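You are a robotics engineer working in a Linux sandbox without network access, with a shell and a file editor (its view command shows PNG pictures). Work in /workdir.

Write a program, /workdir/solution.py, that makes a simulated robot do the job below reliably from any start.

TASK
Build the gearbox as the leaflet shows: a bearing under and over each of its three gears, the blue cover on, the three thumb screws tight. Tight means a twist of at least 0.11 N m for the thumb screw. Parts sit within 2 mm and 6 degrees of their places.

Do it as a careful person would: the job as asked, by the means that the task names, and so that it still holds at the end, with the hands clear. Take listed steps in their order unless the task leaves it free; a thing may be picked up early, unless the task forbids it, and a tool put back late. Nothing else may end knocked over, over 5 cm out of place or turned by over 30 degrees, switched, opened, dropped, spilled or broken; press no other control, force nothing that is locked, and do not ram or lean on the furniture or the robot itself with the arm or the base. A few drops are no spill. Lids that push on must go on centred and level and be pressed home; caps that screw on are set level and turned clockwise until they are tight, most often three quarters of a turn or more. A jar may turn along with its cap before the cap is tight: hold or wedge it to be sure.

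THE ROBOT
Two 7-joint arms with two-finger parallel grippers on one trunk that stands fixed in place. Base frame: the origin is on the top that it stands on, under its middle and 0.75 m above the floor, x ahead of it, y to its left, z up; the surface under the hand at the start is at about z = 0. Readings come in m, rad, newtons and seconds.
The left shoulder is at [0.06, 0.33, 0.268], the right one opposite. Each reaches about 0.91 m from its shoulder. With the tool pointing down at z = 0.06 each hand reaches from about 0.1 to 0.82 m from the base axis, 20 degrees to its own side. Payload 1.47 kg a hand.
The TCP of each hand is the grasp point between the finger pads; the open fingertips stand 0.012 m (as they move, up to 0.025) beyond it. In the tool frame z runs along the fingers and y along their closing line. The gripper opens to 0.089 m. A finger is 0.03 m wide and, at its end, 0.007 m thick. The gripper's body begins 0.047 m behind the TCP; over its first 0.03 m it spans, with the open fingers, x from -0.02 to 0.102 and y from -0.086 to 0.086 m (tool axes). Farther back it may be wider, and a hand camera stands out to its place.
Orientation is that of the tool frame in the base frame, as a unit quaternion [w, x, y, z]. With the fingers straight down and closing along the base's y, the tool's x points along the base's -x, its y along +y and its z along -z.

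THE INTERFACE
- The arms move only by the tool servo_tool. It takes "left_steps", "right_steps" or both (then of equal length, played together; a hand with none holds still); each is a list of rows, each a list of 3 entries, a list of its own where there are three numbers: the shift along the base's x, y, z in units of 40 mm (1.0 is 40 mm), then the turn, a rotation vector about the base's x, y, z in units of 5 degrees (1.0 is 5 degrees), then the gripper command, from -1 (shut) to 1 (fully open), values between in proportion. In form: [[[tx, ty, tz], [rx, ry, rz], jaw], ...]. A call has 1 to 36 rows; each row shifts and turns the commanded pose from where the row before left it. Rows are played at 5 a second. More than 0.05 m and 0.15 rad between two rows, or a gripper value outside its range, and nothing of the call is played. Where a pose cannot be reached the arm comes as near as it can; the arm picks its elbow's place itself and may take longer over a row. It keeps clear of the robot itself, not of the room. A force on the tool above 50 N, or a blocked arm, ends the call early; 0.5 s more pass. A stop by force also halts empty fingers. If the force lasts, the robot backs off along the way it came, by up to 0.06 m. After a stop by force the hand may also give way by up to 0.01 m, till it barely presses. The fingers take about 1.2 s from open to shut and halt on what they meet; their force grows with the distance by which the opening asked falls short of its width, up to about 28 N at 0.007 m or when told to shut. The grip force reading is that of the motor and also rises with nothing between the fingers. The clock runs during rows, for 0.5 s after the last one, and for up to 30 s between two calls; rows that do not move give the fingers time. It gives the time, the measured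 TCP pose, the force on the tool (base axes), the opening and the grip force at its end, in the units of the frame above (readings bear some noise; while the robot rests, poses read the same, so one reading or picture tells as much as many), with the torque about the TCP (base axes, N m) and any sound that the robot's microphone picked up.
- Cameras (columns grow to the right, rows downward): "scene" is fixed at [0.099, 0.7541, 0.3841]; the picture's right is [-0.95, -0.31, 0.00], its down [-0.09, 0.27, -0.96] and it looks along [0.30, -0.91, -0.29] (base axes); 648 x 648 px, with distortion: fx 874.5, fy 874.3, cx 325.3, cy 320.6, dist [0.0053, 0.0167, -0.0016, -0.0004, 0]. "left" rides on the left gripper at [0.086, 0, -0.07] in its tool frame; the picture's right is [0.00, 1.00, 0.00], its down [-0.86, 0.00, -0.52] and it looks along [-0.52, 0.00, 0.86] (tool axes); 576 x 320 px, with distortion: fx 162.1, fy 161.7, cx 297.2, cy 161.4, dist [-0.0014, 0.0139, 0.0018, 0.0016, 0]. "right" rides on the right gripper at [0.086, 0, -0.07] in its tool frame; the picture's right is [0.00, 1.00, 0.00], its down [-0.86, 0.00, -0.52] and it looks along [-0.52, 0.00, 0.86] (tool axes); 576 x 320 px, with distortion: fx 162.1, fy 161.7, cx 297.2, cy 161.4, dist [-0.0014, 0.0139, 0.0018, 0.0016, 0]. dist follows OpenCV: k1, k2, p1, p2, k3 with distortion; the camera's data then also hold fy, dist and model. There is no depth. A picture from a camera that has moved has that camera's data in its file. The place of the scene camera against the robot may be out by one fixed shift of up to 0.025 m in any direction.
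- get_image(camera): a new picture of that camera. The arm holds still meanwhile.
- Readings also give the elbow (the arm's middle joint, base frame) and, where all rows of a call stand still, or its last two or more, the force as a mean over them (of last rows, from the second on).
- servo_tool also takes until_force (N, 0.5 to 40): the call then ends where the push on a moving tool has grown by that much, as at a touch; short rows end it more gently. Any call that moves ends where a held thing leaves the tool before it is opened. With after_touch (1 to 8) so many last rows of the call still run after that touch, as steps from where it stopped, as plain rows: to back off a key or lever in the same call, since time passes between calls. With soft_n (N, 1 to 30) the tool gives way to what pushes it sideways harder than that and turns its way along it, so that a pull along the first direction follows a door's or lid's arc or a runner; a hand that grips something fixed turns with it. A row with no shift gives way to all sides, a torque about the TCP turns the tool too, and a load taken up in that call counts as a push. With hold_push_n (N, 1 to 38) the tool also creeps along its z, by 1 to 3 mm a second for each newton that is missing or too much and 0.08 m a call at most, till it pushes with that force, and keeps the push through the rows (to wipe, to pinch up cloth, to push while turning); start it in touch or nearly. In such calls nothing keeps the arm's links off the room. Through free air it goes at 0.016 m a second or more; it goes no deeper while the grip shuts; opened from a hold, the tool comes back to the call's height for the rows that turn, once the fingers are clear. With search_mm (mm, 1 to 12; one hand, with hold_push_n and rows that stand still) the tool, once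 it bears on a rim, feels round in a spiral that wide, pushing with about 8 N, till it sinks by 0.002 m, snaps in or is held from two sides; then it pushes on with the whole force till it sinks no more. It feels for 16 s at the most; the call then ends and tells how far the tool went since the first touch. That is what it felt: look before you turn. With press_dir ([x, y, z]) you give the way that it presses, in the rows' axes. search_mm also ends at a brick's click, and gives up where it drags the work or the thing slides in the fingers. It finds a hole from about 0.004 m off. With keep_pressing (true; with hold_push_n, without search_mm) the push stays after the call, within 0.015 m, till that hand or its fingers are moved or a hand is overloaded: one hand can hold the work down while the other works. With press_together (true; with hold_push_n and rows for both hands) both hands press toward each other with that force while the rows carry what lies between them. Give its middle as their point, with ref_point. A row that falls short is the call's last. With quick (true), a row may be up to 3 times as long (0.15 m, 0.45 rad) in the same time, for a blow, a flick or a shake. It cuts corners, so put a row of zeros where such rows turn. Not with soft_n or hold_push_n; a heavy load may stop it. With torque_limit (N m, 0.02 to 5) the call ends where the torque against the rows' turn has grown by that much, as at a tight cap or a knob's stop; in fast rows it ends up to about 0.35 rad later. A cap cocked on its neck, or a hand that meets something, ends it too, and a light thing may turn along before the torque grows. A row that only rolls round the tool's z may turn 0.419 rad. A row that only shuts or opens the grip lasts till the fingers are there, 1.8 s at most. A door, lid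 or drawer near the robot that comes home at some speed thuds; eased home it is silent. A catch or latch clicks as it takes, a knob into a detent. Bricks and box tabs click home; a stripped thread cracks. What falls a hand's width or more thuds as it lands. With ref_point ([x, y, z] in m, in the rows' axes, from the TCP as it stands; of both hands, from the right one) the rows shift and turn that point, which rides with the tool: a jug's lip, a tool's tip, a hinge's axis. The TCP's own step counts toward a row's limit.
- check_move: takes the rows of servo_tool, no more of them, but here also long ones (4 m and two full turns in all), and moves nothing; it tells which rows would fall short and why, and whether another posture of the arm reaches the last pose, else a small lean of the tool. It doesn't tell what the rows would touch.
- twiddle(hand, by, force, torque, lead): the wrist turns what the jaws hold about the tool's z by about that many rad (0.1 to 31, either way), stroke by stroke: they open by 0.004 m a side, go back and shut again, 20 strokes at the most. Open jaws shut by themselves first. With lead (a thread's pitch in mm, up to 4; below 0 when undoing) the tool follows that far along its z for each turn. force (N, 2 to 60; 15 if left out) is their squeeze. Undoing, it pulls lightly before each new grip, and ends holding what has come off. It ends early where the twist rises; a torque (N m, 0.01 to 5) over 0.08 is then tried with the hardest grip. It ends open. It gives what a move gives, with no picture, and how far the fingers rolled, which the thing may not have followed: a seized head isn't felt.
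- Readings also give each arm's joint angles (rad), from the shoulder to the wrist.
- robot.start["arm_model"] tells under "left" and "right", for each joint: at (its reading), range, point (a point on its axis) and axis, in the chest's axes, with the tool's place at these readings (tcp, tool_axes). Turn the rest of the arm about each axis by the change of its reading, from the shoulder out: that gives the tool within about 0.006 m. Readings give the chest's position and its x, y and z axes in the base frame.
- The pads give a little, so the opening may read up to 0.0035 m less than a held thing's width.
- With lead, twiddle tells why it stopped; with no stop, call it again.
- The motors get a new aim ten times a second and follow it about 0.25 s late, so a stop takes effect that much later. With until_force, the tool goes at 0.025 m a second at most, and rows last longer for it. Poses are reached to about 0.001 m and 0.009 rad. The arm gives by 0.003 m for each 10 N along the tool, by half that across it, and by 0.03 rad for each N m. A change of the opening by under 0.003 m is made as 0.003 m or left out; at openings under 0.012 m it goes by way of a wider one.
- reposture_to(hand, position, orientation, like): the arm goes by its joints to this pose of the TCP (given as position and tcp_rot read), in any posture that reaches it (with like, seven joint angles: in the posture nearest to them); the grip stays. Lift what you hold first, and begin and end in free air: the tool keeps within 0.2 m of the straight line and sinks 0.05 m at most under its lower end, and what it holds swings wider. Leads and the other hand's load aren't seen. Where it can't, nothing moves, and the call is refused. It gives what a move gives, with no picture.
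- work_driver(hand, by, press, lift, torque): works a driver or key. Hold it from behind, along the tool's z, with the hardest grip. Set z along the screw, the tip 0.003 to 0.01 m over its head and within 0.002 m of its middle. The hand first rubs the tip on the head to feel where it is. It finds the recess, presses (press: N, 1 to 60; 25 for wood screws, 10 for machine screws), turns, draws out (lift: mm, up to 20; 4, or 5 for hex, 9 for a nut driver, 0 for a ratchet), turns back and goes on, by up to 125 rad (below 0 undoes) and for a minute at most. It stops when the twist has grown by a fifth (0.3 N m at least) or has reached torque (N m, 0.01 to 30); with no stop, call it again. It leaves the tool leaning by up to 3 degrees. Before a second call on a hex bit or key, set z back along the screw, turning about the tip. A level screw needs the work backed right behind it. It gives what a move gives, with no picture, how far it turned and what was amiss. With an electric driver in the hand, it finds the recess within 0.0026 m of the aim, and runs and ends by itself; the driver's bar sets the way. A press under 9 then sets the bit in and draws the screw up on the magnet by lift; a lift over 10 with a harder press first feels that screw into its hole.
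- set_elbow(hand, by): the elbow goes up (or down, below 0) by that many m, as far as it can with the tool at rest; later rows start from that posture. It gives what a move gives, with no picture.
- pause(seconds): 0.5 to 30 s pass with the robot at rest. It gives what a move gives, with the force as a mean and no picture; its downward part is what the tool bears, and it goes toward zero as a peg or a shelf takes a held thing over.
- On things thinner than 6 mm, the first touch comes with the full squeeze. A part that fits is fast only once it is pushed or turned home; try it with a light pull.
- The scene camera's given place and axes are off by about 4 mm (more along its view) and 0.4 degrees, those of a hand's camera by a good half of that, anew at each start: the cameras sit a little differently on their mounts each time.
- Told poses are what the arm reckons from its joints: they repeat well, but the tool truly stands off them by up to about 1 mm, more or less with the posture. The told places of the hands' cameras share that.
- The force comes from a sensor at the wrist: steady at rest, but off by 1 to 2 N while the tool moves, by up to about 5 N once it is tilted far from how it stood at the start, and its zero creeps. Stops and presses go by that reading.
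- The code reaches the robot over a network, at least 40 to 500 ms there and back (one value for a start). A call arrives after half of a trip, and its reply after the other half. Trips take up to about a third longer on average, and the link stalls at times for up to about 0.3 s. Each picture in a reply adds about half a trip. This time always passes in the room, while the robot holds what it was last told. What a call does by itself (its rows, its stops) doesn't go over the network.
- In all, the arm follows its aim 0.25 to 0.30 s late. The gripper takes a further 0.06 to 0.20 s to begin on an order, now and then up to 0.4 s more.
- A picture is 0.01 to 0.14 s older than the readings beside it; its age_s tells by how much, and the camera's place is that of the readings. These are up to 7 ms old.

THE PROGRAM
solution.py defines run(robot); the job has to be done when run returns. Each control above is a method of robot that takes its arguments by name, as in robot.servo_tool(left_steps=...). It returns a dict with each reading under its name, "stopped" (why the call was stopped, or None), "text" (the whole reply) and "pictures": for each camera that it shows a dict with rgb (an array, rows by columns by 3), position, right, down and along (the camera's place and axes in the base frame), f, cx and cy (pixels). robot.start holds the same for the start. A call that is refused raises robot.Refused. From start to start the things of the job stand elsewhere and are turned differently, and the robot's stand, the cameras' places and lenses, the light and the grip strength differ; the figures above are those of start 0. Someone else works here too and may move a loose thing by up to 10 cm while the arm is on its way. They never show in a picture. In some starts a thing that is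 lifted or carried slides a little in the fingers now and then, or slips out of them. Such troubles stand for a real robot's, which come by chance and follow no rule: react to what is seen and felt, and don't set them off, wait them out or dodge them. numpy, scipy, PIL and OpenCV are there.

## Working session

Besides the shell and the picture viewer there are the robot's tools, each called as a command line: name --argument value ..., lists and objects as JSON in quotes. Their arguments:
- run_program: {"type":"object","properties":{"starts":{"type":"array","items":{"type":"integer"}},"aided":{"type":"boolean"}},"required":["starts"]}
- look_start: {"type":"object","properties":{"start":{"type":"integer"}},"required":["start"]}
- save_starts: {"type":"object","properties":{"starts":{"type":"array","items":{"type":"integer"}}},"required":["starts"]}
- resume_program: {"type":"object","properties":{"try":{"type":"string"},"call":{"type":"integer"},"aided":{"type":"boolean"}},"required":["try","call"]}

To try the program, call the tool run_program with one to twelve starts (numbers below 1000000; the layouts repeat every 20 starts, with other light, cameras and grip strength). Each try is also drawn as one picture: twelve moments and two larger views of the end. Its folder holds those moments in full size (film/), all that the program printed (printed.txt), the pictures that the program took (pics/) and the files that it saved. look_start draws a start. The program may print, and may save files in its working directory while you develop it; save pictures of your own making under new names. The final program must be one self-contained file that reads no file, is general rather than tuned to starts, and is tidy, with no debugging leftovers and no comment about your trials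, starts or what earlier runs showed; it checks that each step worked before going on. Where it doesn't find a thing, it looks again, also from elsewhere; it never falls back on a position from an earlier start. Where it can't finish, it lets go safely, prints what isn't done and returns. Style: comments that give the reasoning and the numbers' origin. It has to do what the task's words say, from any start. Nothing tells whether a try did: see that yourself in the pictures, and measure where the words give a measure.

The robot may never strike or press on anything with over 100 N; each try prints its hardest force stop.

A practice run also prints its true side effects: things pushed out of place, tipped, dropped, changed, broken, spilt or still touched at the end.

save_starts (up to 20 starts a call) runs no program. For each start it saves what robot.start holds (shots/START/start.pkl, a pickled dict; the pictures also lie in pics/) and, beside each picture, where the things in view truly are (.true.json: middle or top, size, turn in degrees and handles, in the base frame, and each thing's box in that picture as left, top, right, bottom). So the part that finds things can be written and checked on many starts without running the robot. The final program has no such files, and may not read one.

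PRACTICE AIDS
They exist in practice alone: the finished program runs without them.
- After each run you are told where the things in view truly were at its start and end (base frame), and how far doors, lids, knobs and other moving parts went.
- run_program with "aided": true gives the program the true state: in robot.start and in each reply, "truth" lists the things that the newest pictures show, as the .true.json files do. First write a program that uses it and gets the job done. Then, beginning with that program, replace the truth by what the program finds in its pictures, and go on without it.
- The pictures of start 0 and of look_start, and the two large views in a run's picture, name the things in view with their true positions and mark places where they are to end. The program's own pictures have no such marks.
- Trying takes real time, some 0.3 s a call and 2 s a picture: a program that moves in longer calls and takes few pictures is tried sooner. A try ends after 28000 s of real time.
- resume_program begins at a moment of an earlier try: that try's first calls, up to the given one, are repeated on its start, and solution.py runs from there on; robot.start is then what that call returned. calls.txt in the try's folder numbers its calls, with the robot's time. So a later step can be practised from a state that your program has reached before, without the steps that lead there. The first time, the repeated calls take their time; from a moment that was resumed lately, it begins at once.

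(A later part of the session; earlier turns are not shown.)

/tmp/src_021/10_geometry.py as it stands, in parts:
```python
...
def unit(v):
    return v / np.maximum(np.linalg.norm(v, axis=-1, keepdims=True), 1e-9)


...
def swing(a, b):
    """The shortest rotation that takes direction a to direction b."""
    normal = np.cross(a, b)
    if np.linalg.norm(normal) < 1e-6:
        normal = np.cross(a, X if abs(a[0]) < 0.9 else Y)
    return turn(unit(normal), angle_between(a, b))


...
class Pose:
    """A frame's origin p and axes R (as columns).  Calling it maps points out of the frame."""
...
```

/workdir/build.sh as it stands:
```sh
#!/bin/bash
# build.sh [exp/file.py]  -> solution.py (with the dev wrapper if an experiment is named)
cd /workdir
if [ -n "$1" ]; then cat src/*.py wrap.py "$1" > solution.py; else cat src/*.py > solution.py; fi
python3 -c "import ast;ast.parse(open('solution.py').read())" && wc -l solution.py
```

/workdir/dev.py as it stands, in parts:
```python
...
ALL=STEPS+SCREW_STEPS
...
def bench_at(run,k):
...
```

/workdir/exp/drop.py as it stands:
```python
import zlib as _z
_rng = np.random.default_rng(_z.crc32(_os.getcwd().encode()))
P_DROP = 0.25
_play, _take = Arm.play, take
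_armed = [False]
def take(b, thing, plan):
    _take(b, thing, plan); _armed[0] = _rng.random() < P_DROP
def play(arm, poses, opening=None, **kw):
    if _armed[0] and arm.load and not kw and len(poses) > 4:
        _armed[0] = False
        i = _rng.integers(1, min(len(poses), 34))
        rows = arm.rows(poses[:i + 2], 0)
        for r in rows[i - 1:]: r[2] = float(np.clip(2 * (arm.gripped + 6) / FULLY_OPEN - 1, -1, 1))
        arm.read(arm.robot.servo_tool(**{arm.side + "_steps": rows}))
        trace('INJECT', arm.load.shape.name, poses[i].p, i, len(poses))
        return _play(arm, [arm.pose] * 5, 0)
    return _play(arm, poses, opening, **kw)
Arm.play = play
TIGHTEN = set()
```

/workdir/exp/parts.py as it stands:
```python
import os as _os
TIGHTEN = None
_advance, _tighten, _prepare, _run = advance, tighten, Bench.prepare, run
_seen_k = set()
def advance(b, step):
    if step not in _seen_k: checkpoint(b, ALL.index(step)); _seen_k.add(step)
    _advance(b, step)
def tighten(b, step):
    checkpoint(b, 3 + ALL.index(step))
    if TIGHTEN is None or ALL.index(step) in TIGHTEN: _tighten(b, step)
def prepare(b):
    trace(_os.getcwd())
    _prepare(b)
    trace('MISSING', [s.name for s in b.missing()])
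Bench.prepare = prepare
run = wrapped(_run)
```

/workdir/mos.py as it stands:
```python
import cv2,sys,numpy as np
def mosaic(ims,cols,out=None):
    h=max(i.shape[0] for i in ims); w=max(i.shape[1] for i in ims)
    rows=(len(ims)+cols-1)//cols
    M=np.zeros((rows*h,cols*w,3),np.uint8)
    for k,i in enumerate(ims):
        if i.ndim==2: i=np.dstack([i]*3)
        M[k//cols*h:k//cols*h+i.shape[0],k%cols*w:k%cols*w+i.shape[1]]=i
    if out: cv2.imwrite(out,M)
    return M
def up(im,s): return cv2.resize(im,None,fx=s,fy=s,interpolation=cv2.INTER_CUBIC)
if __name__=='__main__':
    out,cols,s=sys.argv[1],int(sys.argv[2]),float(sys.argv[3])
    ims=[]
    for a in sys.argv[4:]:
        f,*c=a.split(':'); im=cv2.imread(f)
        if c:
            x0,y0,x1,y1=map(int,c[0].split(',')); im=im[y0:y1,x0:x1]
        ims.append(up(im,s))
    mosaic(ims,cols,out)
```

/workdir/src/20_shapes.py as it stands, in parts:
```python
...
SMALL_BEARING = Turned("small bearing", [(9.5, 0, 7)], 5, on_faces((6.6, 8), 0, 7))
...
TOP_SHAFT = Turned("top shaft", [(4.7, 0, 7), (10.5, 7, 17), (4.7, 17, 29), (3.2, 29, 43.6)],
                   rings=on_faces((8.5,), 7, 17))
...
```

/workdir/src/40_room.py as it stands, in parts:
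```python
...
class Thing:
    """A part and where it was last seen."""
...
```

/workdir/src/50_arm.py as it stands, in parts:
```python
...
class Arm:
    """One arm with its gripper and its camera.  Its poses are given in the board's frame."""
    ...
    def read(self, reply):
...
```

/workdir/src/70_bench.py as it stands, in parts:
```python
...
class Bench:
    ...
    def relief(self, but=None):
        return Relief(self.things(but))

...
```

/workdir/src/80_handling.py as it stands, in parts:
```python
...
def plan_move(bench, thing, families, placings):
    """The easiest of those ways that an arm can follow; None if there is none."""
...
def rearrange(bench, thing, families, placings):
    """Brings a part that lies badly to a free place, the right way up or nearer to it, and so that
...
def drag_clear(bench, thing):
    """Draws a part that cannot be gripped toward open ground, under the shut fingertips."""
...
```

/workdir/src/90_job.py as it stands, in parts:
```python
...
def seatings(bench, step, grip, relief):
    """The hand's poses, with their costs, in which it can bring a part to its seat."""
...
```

```bash
cd /workdir && cat src/80_handling.py
```

```text
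# ------------------------------------------------------------------------------- handling

class Plan:
    """One arm's way to take a thing, seen at `pose`, and to bring it to its goal."""

    def __init__(self, arm, grip, pose, opening, pick, place):
        self.arm, self.grip, self.pose, self.opening, self.pick, self.place = arm, grip, pose, opening, pick, place


def hover(tool, opening, top):
    """The pose backed off from `tool` until the fingers are above the height `top`."""
    lowest = tool(hand_points(round(opening))[0])[:, 2].min()
    return tool.moved(approach(tool) * max(top - lowest, 0) / approach(tool)[2])


def picks_for(grip, shape, pose, relief):
    """Where the hand can take a part with this grip: cost, opening and pose of the hand."""
    for spin in (0,) if shape is COVER else level_spin(pose) + np.arange(0, 360, 15):
        tool = grip.tool(pose, spin)
        lean, roll = angle_between(tool.axis, -Z), abs(angle_between(tool.R[:, 1], Z) - 90)
        for gap in (5.0, 2.5) if lean < 72 and roll < 35 else ():
            room = hand_room(tool, grip.opening(gap), relief)
            if room:
                yield 4 - 2 * room + 2 * (gap < 5) + (lean / 40) ** 2 + (roll / 12) ** 2, grip.opening(gap), tool
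                break


def ways_to_move(bench, thing, families, placings, relief):
    """Plans, with their costs, that take `thing` with a grip out of one of the families and bring
    it to one of the hand poses that placings(grip) offers."""
    shape = thing.shape
    poses = [thing.pose] + [thing.pose @ Pose(2 * shape.middle, HAND_DOWN)] * shape.reversible
    for pose, family in itertools.product(poses, families):
        for grip in family:
            picks = list(picks_for(grip, shape, pose, relief))
            places = list(placings(grip)) if picks else []
            for arm in bench.arms if places else ():
                ends = [(cost + strain(arm, tool), arm.polar(tool)[6], tool) for cost, tool in places]
                for cost, opening, pick in picks:
                    cost += grip.cost + strain(arm, pick) + (arm is not bench.busy)
                    cost += 4 * sum(abs(np.sum(pick.R * other.R)) > 2.7 for other in thing.failed)
                    wrist = arm.polar(pick)[6]
                    ranked = sorted(((cost + c + abs(w - wrist) / 150, tool) for c, w, tool in ends), key=lambda o: o[0])
                    yield from ((c, Plan(arm, grip, pose, opening, pick, tool)) for c, tool in ranked[:6:2])
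            if places:
                break


def plan_move(bench, thing, families, placings):
    """The easiest of those ways that an arm can follow; None if there is none."""
    relief, top, failed = bench.relief(thing), thing.pose(thing.shape.skin)[:, 2].max(), []
    options = sorted(ways_to_move(bench, thing, families, placings, relief), key=lambda o: o[0])

    for cost, plan in options:
        arm, before = plan.arm, [other for other in failed if other.arm is plan.arm]
        if cost > OUT_OF_REACH or len(before) == 30 or any(
                np.sum(other.pick.R * plan.pick.R) > 2.85 and np.sum(other.place.R * plan.place.R) > 2.7 for other in before):
            continue
        above, load = hover(plan.pick, plan.opening, top + 8), Thing(thing.shape, plan.pick.inverse() @ plan.pose)
        way = [above] + straight(above, plan.pick) + arm.route(plan.pick, plan.place, relief, plan.opening, load)
        if arm.suits(way, relief) and bench.use(arm).stage(way, relief, plan.opening):
            trace("plan", thing.shape.name, plan.arm.side, cost, len(failed), "pick", lean_and_yaw(plan.pick.R), "place", lean_and_yaw(plan.place.R), plan.opening, plan.grip.width, plan.grip.held(plan.grip.at))
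            return plan
        failed.append(plan)
    trace("no plan", thing.shape.name, len(options), len(failed))
    return None


def centred(shape, grip, pose):
    """What a part's pose in the hand becomes as the pads close on it and square it up."""
    if shape is COVER or grip.endwise:  # the pads lie on flat faces
        normal = pose.R[:, 2 * grip.endwise]
        square = swing(normal, Y * np.sign(normal[1]))
    else:
        square = swing(pose.axis, pose.axis * (1, 0, 1))
    return Pose(pose(grip.at) * (1, 0, 1), square @ pose.R) @ Pose(-grip.at)


def take(bench, thing, plan):
    """Picks a thing up; it is then the arm's load."""
    arm, shape = plan.arm, thing.shape
    above = hover(plan.pick, plan.opening, thing.pose(shape.skin)[:, 2].max() + 8)
    thing.failed.append(plan.pick)  # unless it is gone from here by the end
    if not arm.travel(above, bench.relief(), plan.opening):
        raise Setback("the hand did not get to the %s" % shape.name)
    views = [arm.look()]
    if not on_post(thing):
        views = among(views, bench.things(thing))
    still = fit(shape, thing.pose, views, (1, 1, 0), 0)
    trace("take", shape.name, still.p - thing.pose.p, agreement(shape, still, views), thing.score, views[0].registered)
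    if agreement(shape, still, views) < 0.4 * thing.score or np.linalg.norm(still.p - thing.pose.p) > 2.5:
        raise Setback("the %s has moved" % shape.name)
    arm.settle(above, 0.7)
    way = plan.pick.p - above.p
    if arm.play(straight(arm.pose, plan.pick.moved(-unit(way) * 2), 2.5), until_force=5):
        arm.shift(above.p - arm.pose.p)
        raise Setback("the fingers met something beside the %s" % shape.name)
    arm.settle(plan.pick, 0.4)
    arm.set_opening(0)
    trace("gripped", arm.opening, arm.pose.step_from(plan.pick)[:3], arm.reply[arm.side + "_force"])
    if not -2.5 < arm.opening - plan.grip.width < 2.5:
        arm.set_opening(max(plan.opening, arm.opening + 4))
        arm.shift(-way)
        raise Setback("the fingers did not close on the %s as they should" % shape.name)
    bench.loose.remove(thing)
    arm.load = Thing(shape, centred(shape, plan.grip, arm.pose.inverse() @ plan.pose))
    arm.grip, arm.gripped = plan.grip, arm.opening
    arm.shift(Z * 12, 3.0)


def measure_load(arm, view):
    """Sees whether the part has slid down in the fingers.  Too little of a screw shows to tell."""
    shape, tool = arm.load.shape, arm.pose_in(view)
    if abs(arm.opening - arm.gripped) > 1.5:
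        arm.load.pose = arm.load.pose.moved(Z * 10)  # most likely down to a thinner stretch
        raise Setback("the %s has slid in the fingers" % shape.name)
    expected = tool @ arm.load.pose
    slid = fit(shape, expected, [view], (0.4, 0.1, 2.5), (0.1, 2.0, 0.1), tool.R)
    trace("load", shape.name, arm.opening, np.array([agreement(shape, pose, [view]) for pose in (expected, slid)]), ((tool.inverse() @ slid @ Pose(arm.grip.at)).step_from(arm.load.pose @ Pose(arm.grip.at)) * (1, 1, 1, 57, 57, 57))[[0, 2, 4]], view.registered)
    LOG['notes'].append(dict(k='load', call=view.call, shape=shape.name, tool=_P(tool), load=_P(arm.load.pose), at=arm.grip.at))
    if shape is not SCREW and agreement(shape, slid, [view]) > max(0.35, agreement(shape, expected, [view]) + 0.09):
        arm.load.pose = tool.inverse() @ slid


def let_go(arm, top):
    """Opens the fingers a little and draws them up clear of the height `top`."""
    arm.set_opening(arm.grip.opening(2.5))
    arm.load = None
    arm.shift(hover(arm.pose, arm.opening, top + 10).p - arm.pose.p, 5.0)


def free_spots(relief, near, count, spent=()):
    """The nearest few places on the mat that have 36 mm of room all round, away from the spent ones."""
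    cells = np.array(list(itertools.product(range(-100, 101, 20), range(-220, 221, 20), [MAT])))
    around = np.concatenate([on_circle(np.arange(0, 360, 10)) * r for r in (0, 8, 16, 24, 32)])
    found = []
    for cell in sorted(cells[relief.headroom(cells[:, None] + around, 4) > -0.5], key=lambda c: np.linalg.norm(c - near)):
        if all(np.linalg.norm(cell - other) > 90 for other in found) and all(np.linalg.norm(cell - other) > 35 for other in spent):
            found.append(cell)
    return found[:count]


def release_tilts(thing):
    """How far from upright a part may be let go, and still end up fit to be taken."""
    if thing.shape is SCREW:
        return 90, 105  # its head is the heavy end: it lies, or stands on that
    if thing.shape is TOP_SHAFT and thing.pose.axis[2] < -0.5:
        return 50, 75, 100  # upside down, it is turned over in two goes
    return (0,) if thing.shape in (IDLER_SHAFT, TOP_SHAFT, COVER) else (0, 20, 40, 55)


def resting_places(thing, tilts, held, opening, spots, relief, outlook):
    """Hand poses, with their costs, at which a part held like this just touches the mat at one of the tilts.
    outlook(x, y, heading) is the cost of going on from there; a part that stands has no heading."""
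    endwise = abs(held.axis[1]) > 0.7
    if endwise:  # it is let go lying, or, if it is a disc, tipped so that it falls flat
        tilts = (50,) if thing.shape.length < 15 else (90,)
    for tilt, sign in itertools.product(tilts, (1, -1)):
        R = (turn(X, sign * (90 - tilt)) if endwise else turn(Y, sign * tilt) @ swing(HAND_DOWN @ held.axis, Z)) @ HAND_DOWN
        middle, skin = held(thing.shape.middle) @ R.T, held(thing.shape.skin) @ R.T
        tool = Pose(-np.r_[middle[:2], skin[:, 2].min()], R)
        lean = angle_between(tool.axis, -Z)
        if lean < 72 and tool(np.concatenate(hand_points(round(opening))))[:, 2].min() > 1 and (tilt or sign > 0):
            for spot, yaw in itertools.product(spots, range(0, 360, 30)):
                place = Pose(spot, turn(Z, yaw)) @ tool
                if hand_room(place, opening, relief):
                    heading = round(bearing_of(place.R @ held.axis) / 30) * 30 if tilt > 60 else None
                    yield (abs(tilt - tilts[0]) / 12 + (lean / 40) ** 2 + np.linalg.norm(spot - thing.middle) / 150
                           + outlook(spot[0], spot[1], heading), place)


def set_down(bench, arm, place):
    """Puts the load down on the mat, where it is a loose thing again."""
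    if not arm.travel(place.moved(Z * 16), bench.relief()):
        raise Setback("the hand did not get to a free place")
    arm.look()
    arm.settle(place.moved(Z * 16), 0.7)
    if not arm.feel_down(13, 3.0, 2.0):  # the fingers themselves keep off the mat
        arm.feel_down(min(16, arm.pose(hand_points(round(arm.opening))[0])[:, 2].min() - MAT - 0.7), 2.5)
    thing = Thing(arm.load.shape, arm.pose @ arm.load.pose)
    let_go(arm, thing.pose(thing.shape.skin)[:, 2].max())
    bench.loose.append(thing)


def lay_aside(bench, arm):
    """Gets rid of a load that could not be put in, so that it can be taken afresh."""
    relief, thing = bench.relief(), Thing(arm.load.shape, arm.pose @ arm.load.pose)
    spots = free_spots(relief, thing.middle, 3)
    tilts = (*release_tilts(thing), angle_between(thing.pose.axis, Z))
    places = resting_places(thing, tilts, arm.load.pose, arm.grip.opening(2.5), spots, relief, lambda *_: 0)
    ranked = sorted(places, key=lambda o: o[0] + strain(arm, o[1]) + np.linalg.norm(o[1].step_from(arm.pose)[3:]))
    for _, place in ranked[:12]:
        if arm.can_follow(arm.route(arm.pose, place, relief, arm.opening, arm.load), relief):
            return set_down(bench, arm, place)
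    raise Stuck("there is no place to put the %s down" % thing.shape.name)


def rearrange(bench, thing, families, placings):
    """Brings a part that lies badly to a free place, the right way up or nearer to it, and so that
    it is then easy to bring to one of the placings.  Gives whether the hands could get at it."""
    shape, relief = thing.shape, bench.relief(thing)
    spots = free_spots(relief, thing.middle, 5, bench.spent[-4:])

    @functools.lru_cache(None)
    def outlook(x, y, heading):
        R = np.eye(3) if heading is None else turn(Z, heading) @ turn(Y, 90)
        pose = Pose((x, y, MAT - ((shape.skin - shape.middle) @ R[2]).min()), R) @ Pose(-shape.middle)
        ways = ways_to_move(bench, Thing(shape, pose), families, placings, relief)
        return 0.7 * min([15] + [cost for cost, _ in ways])

    for tilts in (release_tilts(thing), [angle_between(thing.pose.axis, Z)]):  # if need be, just as it lies
        plan = plan_move(bench, thing, families + any_grips(shape), lambda grip: resting_places(
            thing, tilts, grip.held, grip.opening(2.5), spots, relief, outlook))
        if plan:
            take(bench, thing, plan)
            bench.spent.append(min(spots, key=lambda spot: np.linalg.norm(spot - plan.place.p)))
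            set_down(bench, plan.arm, plan.place)
            return True
    return False


def make_room(bench, thing):
    """Clears away a part that lies close by one that the hands cannot get at; gives whether it could."""
    return any(not bench.examine(other) or rearrange(bench, other, [], None)
               for other in sorted(bench.loose, key=lambda other: np.linalg.norm(other.middle - thing.middle))
               if other is not thing and np.linalg.norm(other.middle - thing.middle) < (100 if other.shape is COVER else 50))


def drag_clear(bench, thing):
    """Draws a part that cannot be gripped toward open ground, under the shut fingertips."""
    relief, skin, options = bench.relief(thing), thing.pose(thing.shape.skin), []
    top = skin[skin[:, 2] > skin[:, 2].max() - 1].mean(0) + Z * fingertip(0)
    for heading in range(0, 360, 30):
        way = on_circle(heading) * 25
        # How deep it would run into something on the way, and how crowded it is at the end.
        cost = sum(weight * np.clip(-relief.headroom(skin[:, None] + way * part, margin), 0, 10).mean()
                   for weight, part, margin in ((6, 0.3, 0), (3, 0.6, 0), (2, 1, 12)))
        cost += 6 * sum(abs(wrap(heading - earlier)) < 50 for earlier in thing.dragged)
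        for yaw, aside in itertools.product(range(0, 360, 30), (0, -11, 11)):
            tool = Pose(top + on_circle(yaw) * aside, upright_hand(yaw))
            if all(hand_room(tool.moved(way * part), 0, relief) for part in (0, 0.5, 1)):
                options += [(cost + abs(aside) / 5 + strain(arm, tool), arm, tool, heading) for arm in bench.arms]
    for cost, arm, tool, heading in sorted(options, key=lambda o: o[0])[:6]:
        if cost < OUT_OF_REACH and bench.use(arm).reach(tool.moved(Z * 12), bench.relief(), 0):
            trace("drag", thing.shape.name, arm.side, cost, tool.p, lean_and_yaw(tool.R), heading)
            thing.dragged.append(heading)
            arm.look()
            arm.settle(tool.moved(Z * 6), 0.7)
            if arm.feel_down(9, 2.5):
                arm.press_down(3, along=on_circle(heading) * 25)
            arm.shift(Z * 25)
            raise Setback("the %s had to be dragged" % thing.shape.name)
    raise Setback("the hands cannot get at the %s" % thing.shape.name)


def feel_home(arm, goal, engaged, slack):
    """Lowers the load onto its seat, the hand to `goal`; they first meet `engaged` mm higher.
    Gives whether it got to within `slack` mm of there."""
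    def short():
        return arm.pose.p[2] - goal.p[2]

    def show(tag):
        trace("  feel", tag, arm.pose.p - goal.p, arm.reply[arm.side + "_force"], arm.opening)

    arm.settle(goal.moved(Z * short()), 0.5)
    if not arm.feel_down(short() - engaged - 2.5, pace=2.5):
        arm.settle(goal.moved(Z * (engaged + 2.5)), 0.3)
    show("start")
    for force, options in ((0, {}), (5, {}), (8, {"search_mm": 3}), (8, {"search_mm": 4})):
        if force:
            arm.press_down(force, **options)
            show((force, options))
        if short() > 0.7:
            arm.feel_down(short() + 1)
            show("down")
        if short() < (slack if force else 1.0):
            return True
    return False


def probe_home(arm, goal, engaged, slack):
    """The same for a screw, which would swivel between the pads' corners if it were pressed.
    If it has swivelled or slid already, its tip is off to either side of the closing line."""
    across = unit(np.cross(goal.R[:, 1], Z))
    for off in (0, 1, -1, 2, -2, 3, -3):
        arm.settle(Pose((*arm.pose.p[:2], goal.p[2] + engaged + 3), goal.R), 1.0)
        arm.settle(goal.moved(across * off + Z * (engaged + 3)), 0.3)
        arm.feel_down(engaged + 4, 2.5)
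        trace("  feel probe", off, arm.pose.p - goal.p, arm.reply[arm.side + "_force"], arm.opening)
        if arm.pose.p[2] - goal.p[2] < slack:
            return True
    return False
```

```bash
cd /workdir && cat src/90_job.py; cat dev.py; cat /tmp/pl.py
```

```text
# -------------------------------------------------------------------------------- the job

class Step:
    """A part, its place in the lower half, and how to put it there.

    The part is let go `drop` above its place, or at worst `slack` higher; it first meets its seat
    `engaged` higher.  `spins` are the ways round that the hand may stand.
    """

    def __init__(self, what, shape, place, grips, engaged, slack=2.5, drop=0.0, spins=(90, -90), in_pocket=False):
        self.what, self.shape, self.place, self.release = what, shape, Pose(place), Pose(place + Z * drop)
        self.engaged, self.slack, self.spins, self.in_pocket = engaged, slack, spins, in_pocket
        self.families = [[grip] for grip in grips]

    def rests_on(self, other):
        in_line = np.allclose(self.place.p[:2], other.place.p[:2]) or COVER in (self.shape, other.shape)
        return in_line and ALL_STEPS.index(other) < ALL_STEPS.index(self)


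def by_top(width, top, depth, aside=0.0):
    return [Grip(width, Z * top, depth, aside)]


GEARS, UPPER = FLOOR + 7, FLOOR + 17   # bearings are 7 mm high, gears 10 mm
SCREW_LOOSE, SCREW_HOME = 26.0, 21.5   # a screw's tip on the thread's start, and screwed home
PITCH, TIGHT = 0.7, 0.11               # an M4 thread; the twist in N m that the task asks for
# A lying screw is taken by the head with a corner of the pads, and the hand then swings by 90 degrees.
SCREW_GRIPS = [Grip(16, Z * 31, 4, -10 * np.sign(pitch), pitch) for pitch in (-70, -60, -45, -30, 30, 45, 60, 70)]
# The pads need 4 mm of a bearing, so they land on the pocket's rim 1 mm before it is home.
IN_POCKET = dict(engaged=3, slack=1.8, drop=1, in_pocket=True)
STEPS = [
    Step("the top shaft's lower bearing", SMALL_BEARING, (*TOP_SEAT, FLOOR), by_top(19, 7, 4, -6), spins=(-90,), **IN_POCKET),
    Step("the idler's lower bearing", SMALL_BEARING, (*IDLER_SEAT, FLOOR), by_top(19, 7, 4), **IN_POCKET),
    Step("the differential's lower bearing", LARGE_BEARING, (*DIFF_SEAT, FLOOR), by_top(24, 7, 4), **IN_POCKET),
    Step("the idler shaft", IDLER_SHAFT, (*IDLER_SEAT, FLOOR), by_top(9.6, 24, 12), 7),
    Step("the differential gear", DIFF_GEAR, (*DIFF_SEAT, FLOOR), by_top(14.6, 33, 13), 7),
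    Step("the top shaft", TOP_SHAFT, (*TOP_SEAT, FLOOR), by_top(9.6, 29, 9.5), 7),
    Step("the idler gear", IDLER_GEAR, (*IDLER_SEAT, GEARS), by_top(27, 10, 5.5), 17),
    Step("the idler's upper bearing", SMALL_BEARING, (*IDLER_SEAT, UPPER), by_top(19, 7, 5), 7),
    Step("the top shaft's upper bearing", SMALL_BEARING, (*TOP_SEAT, UPPER), by_top(19, 7, 5), 27),
    Step("the differential's upper bearing", LARGE_BEARING, (*DIFF_SEAT, UPPER), by_top(24, 7, 5), 16),
    Step("the cover", COVER, (0, 0, WALL_RIM), sum(any_grips(COVER), []), 20, slack=1.5, spins=(0,)),
]
# With 9 mm of it in the cover's hole, a screw is guided well enough to drop onto its thread.
SCREW_STEPS = [Step("thumb screw %d" % number, SCREW, (*boss, SCREW_LOOSE), SCREW_GRIPS, 9, slack=4,
                    drop=WALL_RIM + COVER_TOP - 9 - SCREW_LOOSE, spins=range(0, 360, 15))
               for number, boss in enumerate(BOSSES, 1)]
ALL_STEPS = STEPS + SCREW_STEPS
# Scores between those of a part in its seat and those of the empty seat.
SHOWS = {SMALL_BEARING: 0.56, LARGE_BEARING: 0.56, IDLER_SHAFT: 0.35, IDLER_GEAR: 0.35, DIFF_GEAR: 0.6,
         TOP_SHAFT: 0.45, COVER: 0.5, SCREW: 0.42}


def follow_housing(bench, view, carried=()):
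    """The lower half has about 1 mm of play between its pegs, so it is measured anew each time."""
    if any(step.shape is COVER for step in bench.done):
        shape, height, hiding = COVER, WALL_RIM, [thing for thing in bench.built if thing.shape is SCREW]
    else:
        shape, height, hiding = LOWER_HALF, 0, bench.built
    views = without([view], blocks_of([*hiding, *carried]))
    seen = fit(shape, bench.housing.pose.moved(Z * height), views, (0.6, 0.6, 0), (0, 0, 0.6))
    trace("housing", seen.p, bearing_of(seen.R[:, 0]), agreement(shape, seen, views), view.registered)
    if agreement(shape, seen, views) > 0.3:
        bench.housing.pose = seen.moved(-Z * height)


def seatings(bench, step, grip, relief):
    """The hand's poses, with their costs, in which it can bring a part to its seat."""
    for spin in step.spins:
        tool = grip.tool(bench.housing.pose @ step.release, spin)
        room = hand_room(tool, grip.opening(2.5), relief) if step.shape is SCREW else 2
        if room:
            yield 4 - 2 * room + (angle_between(tool.axis, -Z) / 40) ** 2, tool


def put_in(bench, step, plan):
    """Carries the load to its seat, lowers it onto that and lets go."""
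    arm, shape = plan.arm, step.shape
    if not arm.travel(plan.place.moved(Z * (step.engaged + 16)), bench.relief()):
        raise Setback("the hand did not get to the housing")
    view = arm.look()
    measure_load(arm, view)
    follow_housing(bench, view, [Thing(shape, arm.pose @ arm.load.pose)])
    seat = bench.housing.pose @ step.release
    if shape is not COVER:  # a round part need only be upright
        held = plan.place @ arm.load.pose
        seat = Pose(seat.p, swing(held.axis, Z) @ held.R)
    goal = seat @ arm.load.pose.inverse()
    if angle_between(goal.axis, plan.place.axis) > 12:
        raise Setback("the %s has turned in the fingers" % shape.name)
    if not (probe_home if shape is SCREW else feel_home)(arm, goal, step.engaged, step.slack):
        arm.shift(goal.p + Z * (step.engaged + 10) - arm.pose.p, 3.0)
        raise Setback("%s does not go in" % step.what)
    let_go(arm, seat(shape.skin)[:, 2].max() + step.slack)


def pressed_home(bench, step):
    """A bearing that is cocked looks much like one that is home.  The fingertips press on both
    sides of its bore, which levels it, and feel how high it stands."""
    arm, top = bench.busy, bench.housing.pose(step.place(Z * step.shape.length))
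    opening = max(NARROW, 2 * step.shape.bore + 3)
    tool = min((Pose(top + Z * fingertip(opening), upright_hand(yaw)) for yaw in (90, -90)),
               key=lambda tool: strain(arm, tool) + abs(arm.polar(tool)[6] - arm.polar(arm.pose)[6]) / 30)
    if not arm.reach(tool.moved(Z * 22), bench.relief(), opening):
        raise Setback("the hand did not get to %s" % step.what)
    if not step.in_pocket:  # the fingers go down on both sides of a shaft
        arm.look()
        arm.settle(tool.moved(Z * 22), 0.5)
    if not arm.feel_down(17, pace=2.5):
        arm.feel_down(8)
    arm.press_down(8)
    gap = arm.pose.p[2] - tool.p[2]
    trace("pressed", gap, arm.reply[arm.side + "_force"])
    arm.shift(Z * 25)
    return abs(gap) < 1.2


def seen_in_place(bench, step):
    """Whether pictures show the part in its seat, within the task's limits and a little for the measuring."""
    place, views = bench.housing.pose @ step.place, []
    for count, height in ((2, 95.0), (3, 80.0)):
        views += behind(bench.close_views(place(step.shape.middle), count, height), bench.things())
        seen = fit(step.shape, place, views, 0.5, 1)
        off = np.linalg.norm(seen(step.shape.middle) - place(step.shape.middle))
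        trace("seated", step.shape.name, seen(step.shape.middle) - place(step.shape.middle), agreement(step.shape, seen, views))
        if off < 2.5 and angle_between(seen.axis, Z) < 8 and agreement(step.shape, seen, views) > SHOWS[step.shape]:
            return True
    return False


def check_open_seats(bench):
    """A part that has gone astray may have fallen right in."""
    for step in ALL_STEPS:
        middle = bench.housing.pose(step.place(step.shape.middle))
        there = [thing for thing in bench.loose if thing.shape is step.shape and np.linalg.norm(thing.middle - middle) < 8]
        ready = step not in bench.done and all(other in bench.done for other in ALL_STEPS if step.rests_on(other))
        if ready and (there or step.shape in bench.missing()):
            bench.loose = [thing for thing in bench.loose if thing not in there]
            if seen_in_place(bench, step) and (step.shape not in (SMALL_BEARING, LARGE_BEARING) or pressed_home(bench, step)):
                bench.done.append(step)
            else:
                bench.loose += there


def check_built_parts(bench):
    """Takes back the uppermost steps if their parts have been knocked out of place; gives whether all is well."""
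    count = len(bench.done)
    for step in reversed(ALL_STEPS):
        if step in bench.done and not any(other.rests_on(step) for other in bench.done) and not seen_in_place(bench, step):
            print("Out of place again:", step.what)
            bench.done.remove(step)
            bench.lost_at = bench.housing.pose(step.place.p)
    return len(bench.done) == count


def recover(bench, step):
    """Finds out how things stand after a mishap.  Stray parts come first, since they may hide built ones."""
    if bench.busy.load:
        lay_aside(bench, bench.busy)
    check_open_seats(bench)
    if step not in bench.done:
        bench.look_for(step.shape)
    bench.upset = not check_built_parts(bench)


def advance(bench, step):
    """Brings a step's part one move nearer to its place."""
    thing = bench.find(step.shape)
    trace("found", step.what, thing.middle, thing.pose.axis, thing.score)
    relief = bench.relief(thing)
    placings = functools.lru_cache(None)(lambda grip: list(seatings(bench, step, grip, relief)))
    plan = plan_move(bench, thing, step.families, placings)
    if not plan:
        return rearrange(bench, thing, step.families, placings) or make_room(bench, thing) or drag_clear(bench, thing)
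    take(bench, thing, plan)
    put_in(bench, step, plan)
    # The touch tells that a part went all the way in; pictures tell that it has stayed there.
    if step.in_pocket and not pressed_home(bench, step) or not seen_in_place(bench, step):
        raise Setback("%s has not stayed in its place" % step.what)
    bench.done.append(step)


def assemble(bench):
    """Always works on the leaflet's first step that is not done."""
    tries = dict.fromkeys(ALL_STEPS, 0)
    while len(bench.done) < len(ALL_STEPS):
        step = next(step for step in ALL_STEPS if step not in bench.done)
        tries[step] += 1
        if tries[step] > 25:
            raise Stuck("%s could not be put in" % step.what)
        try:
            (recover if bench.upset else advance)(bench, step)
        except Setback as setback:
            print("Trying again:", setback)
            trace("SETBACK", setback, bench.busy.pose.p)
            bench.upset, bench.lost_at = True, bench.busy.pose.p


# The pads reach 6 mm down a head that is home, and over the whole of one that is still loose.
HEAD_GRIP = Grip(16, Z * (SCREW_HOME + SCREW.length), 6)


def on_head(bench, arm, step):
    """The hand's pose on a screw, with the wrist in the middle of its range."""
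    axis = bench.housing.pose(step.place.p * (1, 1, 0))
    return Pose(HEAD_GRIP.tool(Pose(axis)).p, upright_hand(arm.azimuth(axis) + 200))


def go_over_head(bench, arm, step, opening):
    if not arm.reach(on_head(bench, arm, step).moved(Z * 18), bench.relief(), opening):
        raise Setback("the hand did not get to %s" % step.what)
    follow_housing(bench, arm.look())
    arm.settle(on_head(bench, arm, step).moved(Z * 13), 0.4)


def straddle(bench, arm, step):
    go_over_head(bench, arm, step, HEAD_GRIP.opening(4.5))
    if arm.feel_down(13, pace=1.5):
        raise Setback("the fingers met something beside %s" % step.what)
    arm.settle(on_head(bench, arm, step), 0.4)


def try_twist(arm):
    """Turns the head clockwise with the hardest grip, and gives the twist that it held.

    The pads slip at little more than the twist asked for, and get their best hold as they ride
    over a corner of the knurl, every 22 degrees.  The highest reading may be noise, so the
    second highest counts.
    """
    zero, twists = arm.twist, [0.0]
    arm.set_opening(0)
    for count in range(1, 31):
        arm.play([Pose(arm.pose.p, turn(Z, -3) @ arm.pose.R)])
        twists = sorted(twists + [arm.twist - zero])
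        if twists[-2] > TIGHT + 0.025 or (count > 2 and twists[-1] < 0.035):
            break
    trace("twist", zero, count, np.array(twists[-6:]), arm.opening, arm.reply[arm.side + "_grip_force"], arm.reply[arm.side + "_force"])
    arm.set_opening(HEAD_GRIP.opening(4.5))
    return twists[-2]


def head_gap(bench, arm, step):
    """By how much a screw stands higher than home, felt with the shut fingertips."""
    go_over_head(bench, arm, step, HEAD_GRIP.opening(4.5))
    arm.set_opening(0)
    arm.feel_down(12, 2.5)
    gap = arm.pose.p[2] - fingertip(0) - HEAD_GRIP.at[2]
    trace("gap", gap, arm.reply[arm.side + "_force"])
    arm.shift(Z * 12)
    return gap


def tighten(bench, step):
    arm = bench.use(min(bench.arms, key=lambda arm: strain(arm, on_head(bench, arm, step)) + (arm is not bench.busy)))
    for _ in range(8):
        try:
            straddle(bench, arm, step)
            if try_twist(arm) < TIGHT + 0.005:
                arm.read(arm.robot.twiddle(hand=arm.side, by=31.0, torque=TIGHT, lead=PITCH))
            elif head_gap(bench, arm, step) < 1.5:
                return
            else:  # it has jammed on the way down: back off by a turn
                straddle(bench, arm, step)
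                arm.read(arm.robot.twiddle(hand=arm.side, by=-6.3, force=28, lead=-PITCH))
        except Setback as setback:
            print("Trying again:", setback)
            trace("SETBACK", setback, bench.busy.pose.p)
    raise Stuck("%s does not come tight" % step.what)


def clear_hands(bench):
    """Puts down whatever is still held, and takes the hand away from the board."""
    arm = bench.busy
    try:
        if arm.load:
            lay_aside(bench, arm)
    except (Setback, Stuck):
        if arm.load:
            arm.feel_down(arm.pose.p[2], 2.5, 3.0)
    arm.load = None
    arm.set_opening(max(arm.opening + 5, NARROW))
    arm.go_aloft(arm.parking(), bench.relief())


def run(robot):
    bench, tight = Bench(robot), []
    try:
        bench.prepare()
        assemble(bench)
        for step in SCREW_STEPS:
            tighten(bench, step)
            tight.append(step)
        print("The gearbox is built, and its three screws are tight.")
    except (Stuck, robot.Refused) as trouble:
        print("Giving up:", trouble)
        print("Not in place:", ", ".join(step.what for step in ALL_STEPS if step not in bench.done) or "nothing")
        print("Not tight:", ", ".join(step.what for step in SCREW_STEPS if step not in tight))
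    clear_hands(bench)
import glob,pickle,json,time
import os
if os.path.exists("/workdir/view/a.png"): os.remove("/workdir/view/a.png")
for _f in sorted(glob.glob('/workdir/src/*.py')): exec(compile(open(_f).read(),_f,'exec'))
from mos import mosaic, up
np.set_printoptions(suppress=True,precision=2,linewidth=200)
def show(ims,cols,out='view/a.png'): mosaic([np.ascontiguousarray(i[...,::-1]) if i.ndim==3 else i for i in ims],cols,out)
def overlay(v,items,centre=None,half=38,s=4,gamma=0.8):
    c=v.project(centre if centre is not None else items[0][1](items[0][0].middle)); c0=np.round(c).astype(int)
    im=up(cv2.getRectSubPix(v.rgb,(2*half+1,2*half+1),(float(c0[0]),float(c0[1]))),s)
    im=(255*(im/255.)**gamma).astype(np.uint8)
    for sh,pose in items:
        _,uv,_n,seen=v.outline(sh,pose.p[None],pose.R[None]); seen&=sample(v.free,uv)>0.99
        for q in uv[seen]:
            x,y=((q-c0+half+0.5)*s-0.5); cv2.circle(im,(int(round(x)),int(round(y))),1,(255,0,255),-1)
    return im
def oldviews(run,board=(350,-75,0)):
    out=[]
    for l in pickle.load(open(f'runs/{run}/log.pkl','rb')):
        if l['cam']=='scene': continue
        v=View(l['pic'],Pose(board).inverse()@told_camera(l['pic'])); v.free[185:]=0; v.register(False); v.tag=l['tag']; out.append(v)
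    return out
def truth(s):
    T={}
    for c in ['scene','left','right']:
        for t in json.load(open(f'shots/{s%20}/pics/000_{c}.true.json'))['things']: T[(t['name'],tuple(t['centre']))]=t
    return list(T.values())
def board_of(s):
    c=[t for t in truth(s) if t['name']=='lower gearbox half'][0]['centre']; return np.array([c[0],c[1]-0.006,0])*1e3
def logged(run,tag=None,calls=None):
    out=[]; D=pickle.load(open(f'runs/{run}/log.pkl','rb'))['views']
    F=sorted([f for f in glob.glob(f"runs/{run}/pics/*.png") if '/000_' not in f],key=lambda f:int(os.path.basename(f).split('_')[0]))[-len(D):]
    assert len(F)==len(D),(len(F),len(D))
    for d,f in zip(D,F):
        if tag and d['tag']!=tag: continue
        if calls is not None and d['call'] not in calls: continue
        v=View(dict(rgb=cv2.imread(f)[...,::-1].copy(),f=d['focal'][0],fy=d['focal'][1],cx=d['centre'][0],cy=d['centre'][1],dist=d['lens']),Pose(d['p'],d['R']))
        v.free=(cv2.imdecode(np.frombuffer(d['free'],np.uint8),0)/255).astype(np.float32)
        v.registered,v.call,v.side,v.opening,v.tag=d['reg'],d['call'],d['side'],d['opening'],d['tag']; v.before=Pose(d['p0'],d['R0']); v.mount=Pose(d['mp'],d['mR'])
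        out.append(v)
    return out
def trace(*a): print(*[round(float(x),2) if isinstance(x,(float,np.floating)) else '%s/%.0f'%(np.degrees(x[0][:2]).round(),x[1]) if isinstance(x,tuple) and len(x)==2 and isinstance(x[0],np.ndarray) else x for x in a])
class FakeRobot:
    def __init__(s,start): s.start=pickle.load(open(f'/workdir/shots/{start%20}/start.pkl','rb'))
    def check_move(s,**k): return dict(text='')
_SH={s.name:s for s in KIT+[LOWER_HALF]}
ALL=STEPS+SCREW_STEPS
def _U(t): return t and Thing(_SH[t[0]],Pose(*t[1]),t[2])
def bench_at(run,k):
    c=[n for n in pickle.load(open('/workdir/runs/%s/log.pkl'%run,'rb'))['notes'] if n['k']==k][-1]
    b=Bench(FakeRobot(int(run.split('start')[1]))); b.housing=_U(c['housing']); b.loose=[_U(t) for t in c['loose']]; b.done=[ALL[i] for i in c.get('done',range(len(c.get('built',[]))))]
    for a,d in zip(b.arms,c['arms']):
        a.frame,a.mount,a.error,a.asked,a.load=Pose(*d['frame']),Pose(*d['mount']),d['error'],d['asked'],_U(d['load']); a.read(d['reply']); a.height_error=d.get('height_error',0.0)
        if a.side==c['busy']: b.busy=a
    b.park=lambda arm:None
    for a in b.arms:
        a.angles=a.joints.unwound(a.angles)
        if a is not b.busy:
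            for p in a.sweep(a.pose,a.parking()): a.angles=a.joints.toward(a.angles,a.frame.inverse()@p)
            a.told=a.frame.inverse()@a.parking(); a.error=np.zeros(6)
    return b
exec(open("/workdir/dev.py").read())
LOG=dict(notes=[])
Arm.stage=lambda *a:True
take=lambda *a:None; set_down=lambda b,arm,place:print('   set down',place.p)
for run,k in (('018_start5',13),('018_start6',11),('017_start7',6),('017_start0',0),('017_start0',10),('017_start8',12)):
    b=bench_at(run,k); step=ALL[k]
    for thing in [t for t in b.loose if t.shape is step.shape][:3 if k>10 else 1]:
        print(run,k,thing.middle,thing.pose.axis,'base',thing.middle+b.arms[0].frame.inverse().p)
        t0=time.time(); relief=b.relief(thing)
        placings = functools.lru_cache(None)(lambda grip: list(seatings(b, step, grip, relief)))
        plan=plan_move(b,thing,step.families,placings)
        print('  ',round(time.time()-t0,1))
        rearrange(b,thing,step.families,placings)
        print('  ',round(time.time()-t0,1),[ (round(c,1),a.side,len(t)) for c,a,t in (b.viewpoints(a,thing.middle,3,80,70,70,relief) for a in b.arms)])
```

```bash
cd /workdir && cat > /tmp/pl2.py <<'EOF'
exec(open("/workdir/dev.py").read())
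LOG=dict(notes=[])
Arm.stage=lambda *a:True
Arm.reach=lambda *a:True
for n in ('look','settle','feel_down','press_down','shift'): setattr(Arm,n,lambda *a,**k:None)
take=lambda *a:None; set_down=lambda b,arm,place:print('   set down',place.p)
for run,k,shape,mid,ax in (('021_start3',5,TOP_SHAFT,(65.3,34.9,24.86),(-0.05,-0.96,-0.26)),('021_start14',7,SMALL_BEARING,(1.9,-53.1,32.1),(0.05,0.15,0.99))):
    b=bench_at(run,k); step=ALL[k]
    old=[t for t in b.loose if t.shape is shape][0]; b.loose.remove(old)
    thing=Thing(shape,Pose(mid,swing(Z,unit(np.array(ax))))@Pose(-shape.middle)); b.loose.append(thing)
    t0=time.time(); relief=b.relief(thing)
    placings = functools.lru_cache(None)(lambda grip: list(seatings(b, step, grip, relief)))
    plan=plan_move(b,thing,step.families,placings)
    print('  ',round(time.time()-t0,1))
    print(rearrange(b,thing,step.families,placings))
    print('  ',round(time.time()-t0,1))
    try: drag_clear(b,thing)
    except Setback as e: print(e)
    print('  ',round(time.time()-t0,1))
EOF
python3 /tmp/pl2.py
```

```text
no plan top shaft 0 0
   0.0
no plan top shaft 6 2
plan top shaft left 11.0 0 pick [ 0. -0.]/87 place [ 0. -0.]/90 16.4 6.4 [-10.     0.    22.15]
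   set down [80.   15.76 43.17]
True
   5.3
drag top shaft left 0.0 [65.33 45.7  62.67] [0. 0.]/30 0
the top shaft had to be dragged
   5.7
no plan small bearing 0 0
   0.0
plan small bearing left 5.88 0 pick [-9.  3.]/72 place [0. 0.]/60 29.0 19 [-12.     0.    23.96]
   set down [  14.   -110.39   43.46]
True
   4.7
drag small bearing left 0.67 [ -0.28 -59.84  60.99] [0. 0.]/30 300
the small bearing had to be dragged
   5.0
```

```bash
cd /workdir && cat exp/parts.py exp/drop.py > exp/both.py && ./build.sh exp/both.py
```

```text
2204 solution.py
```

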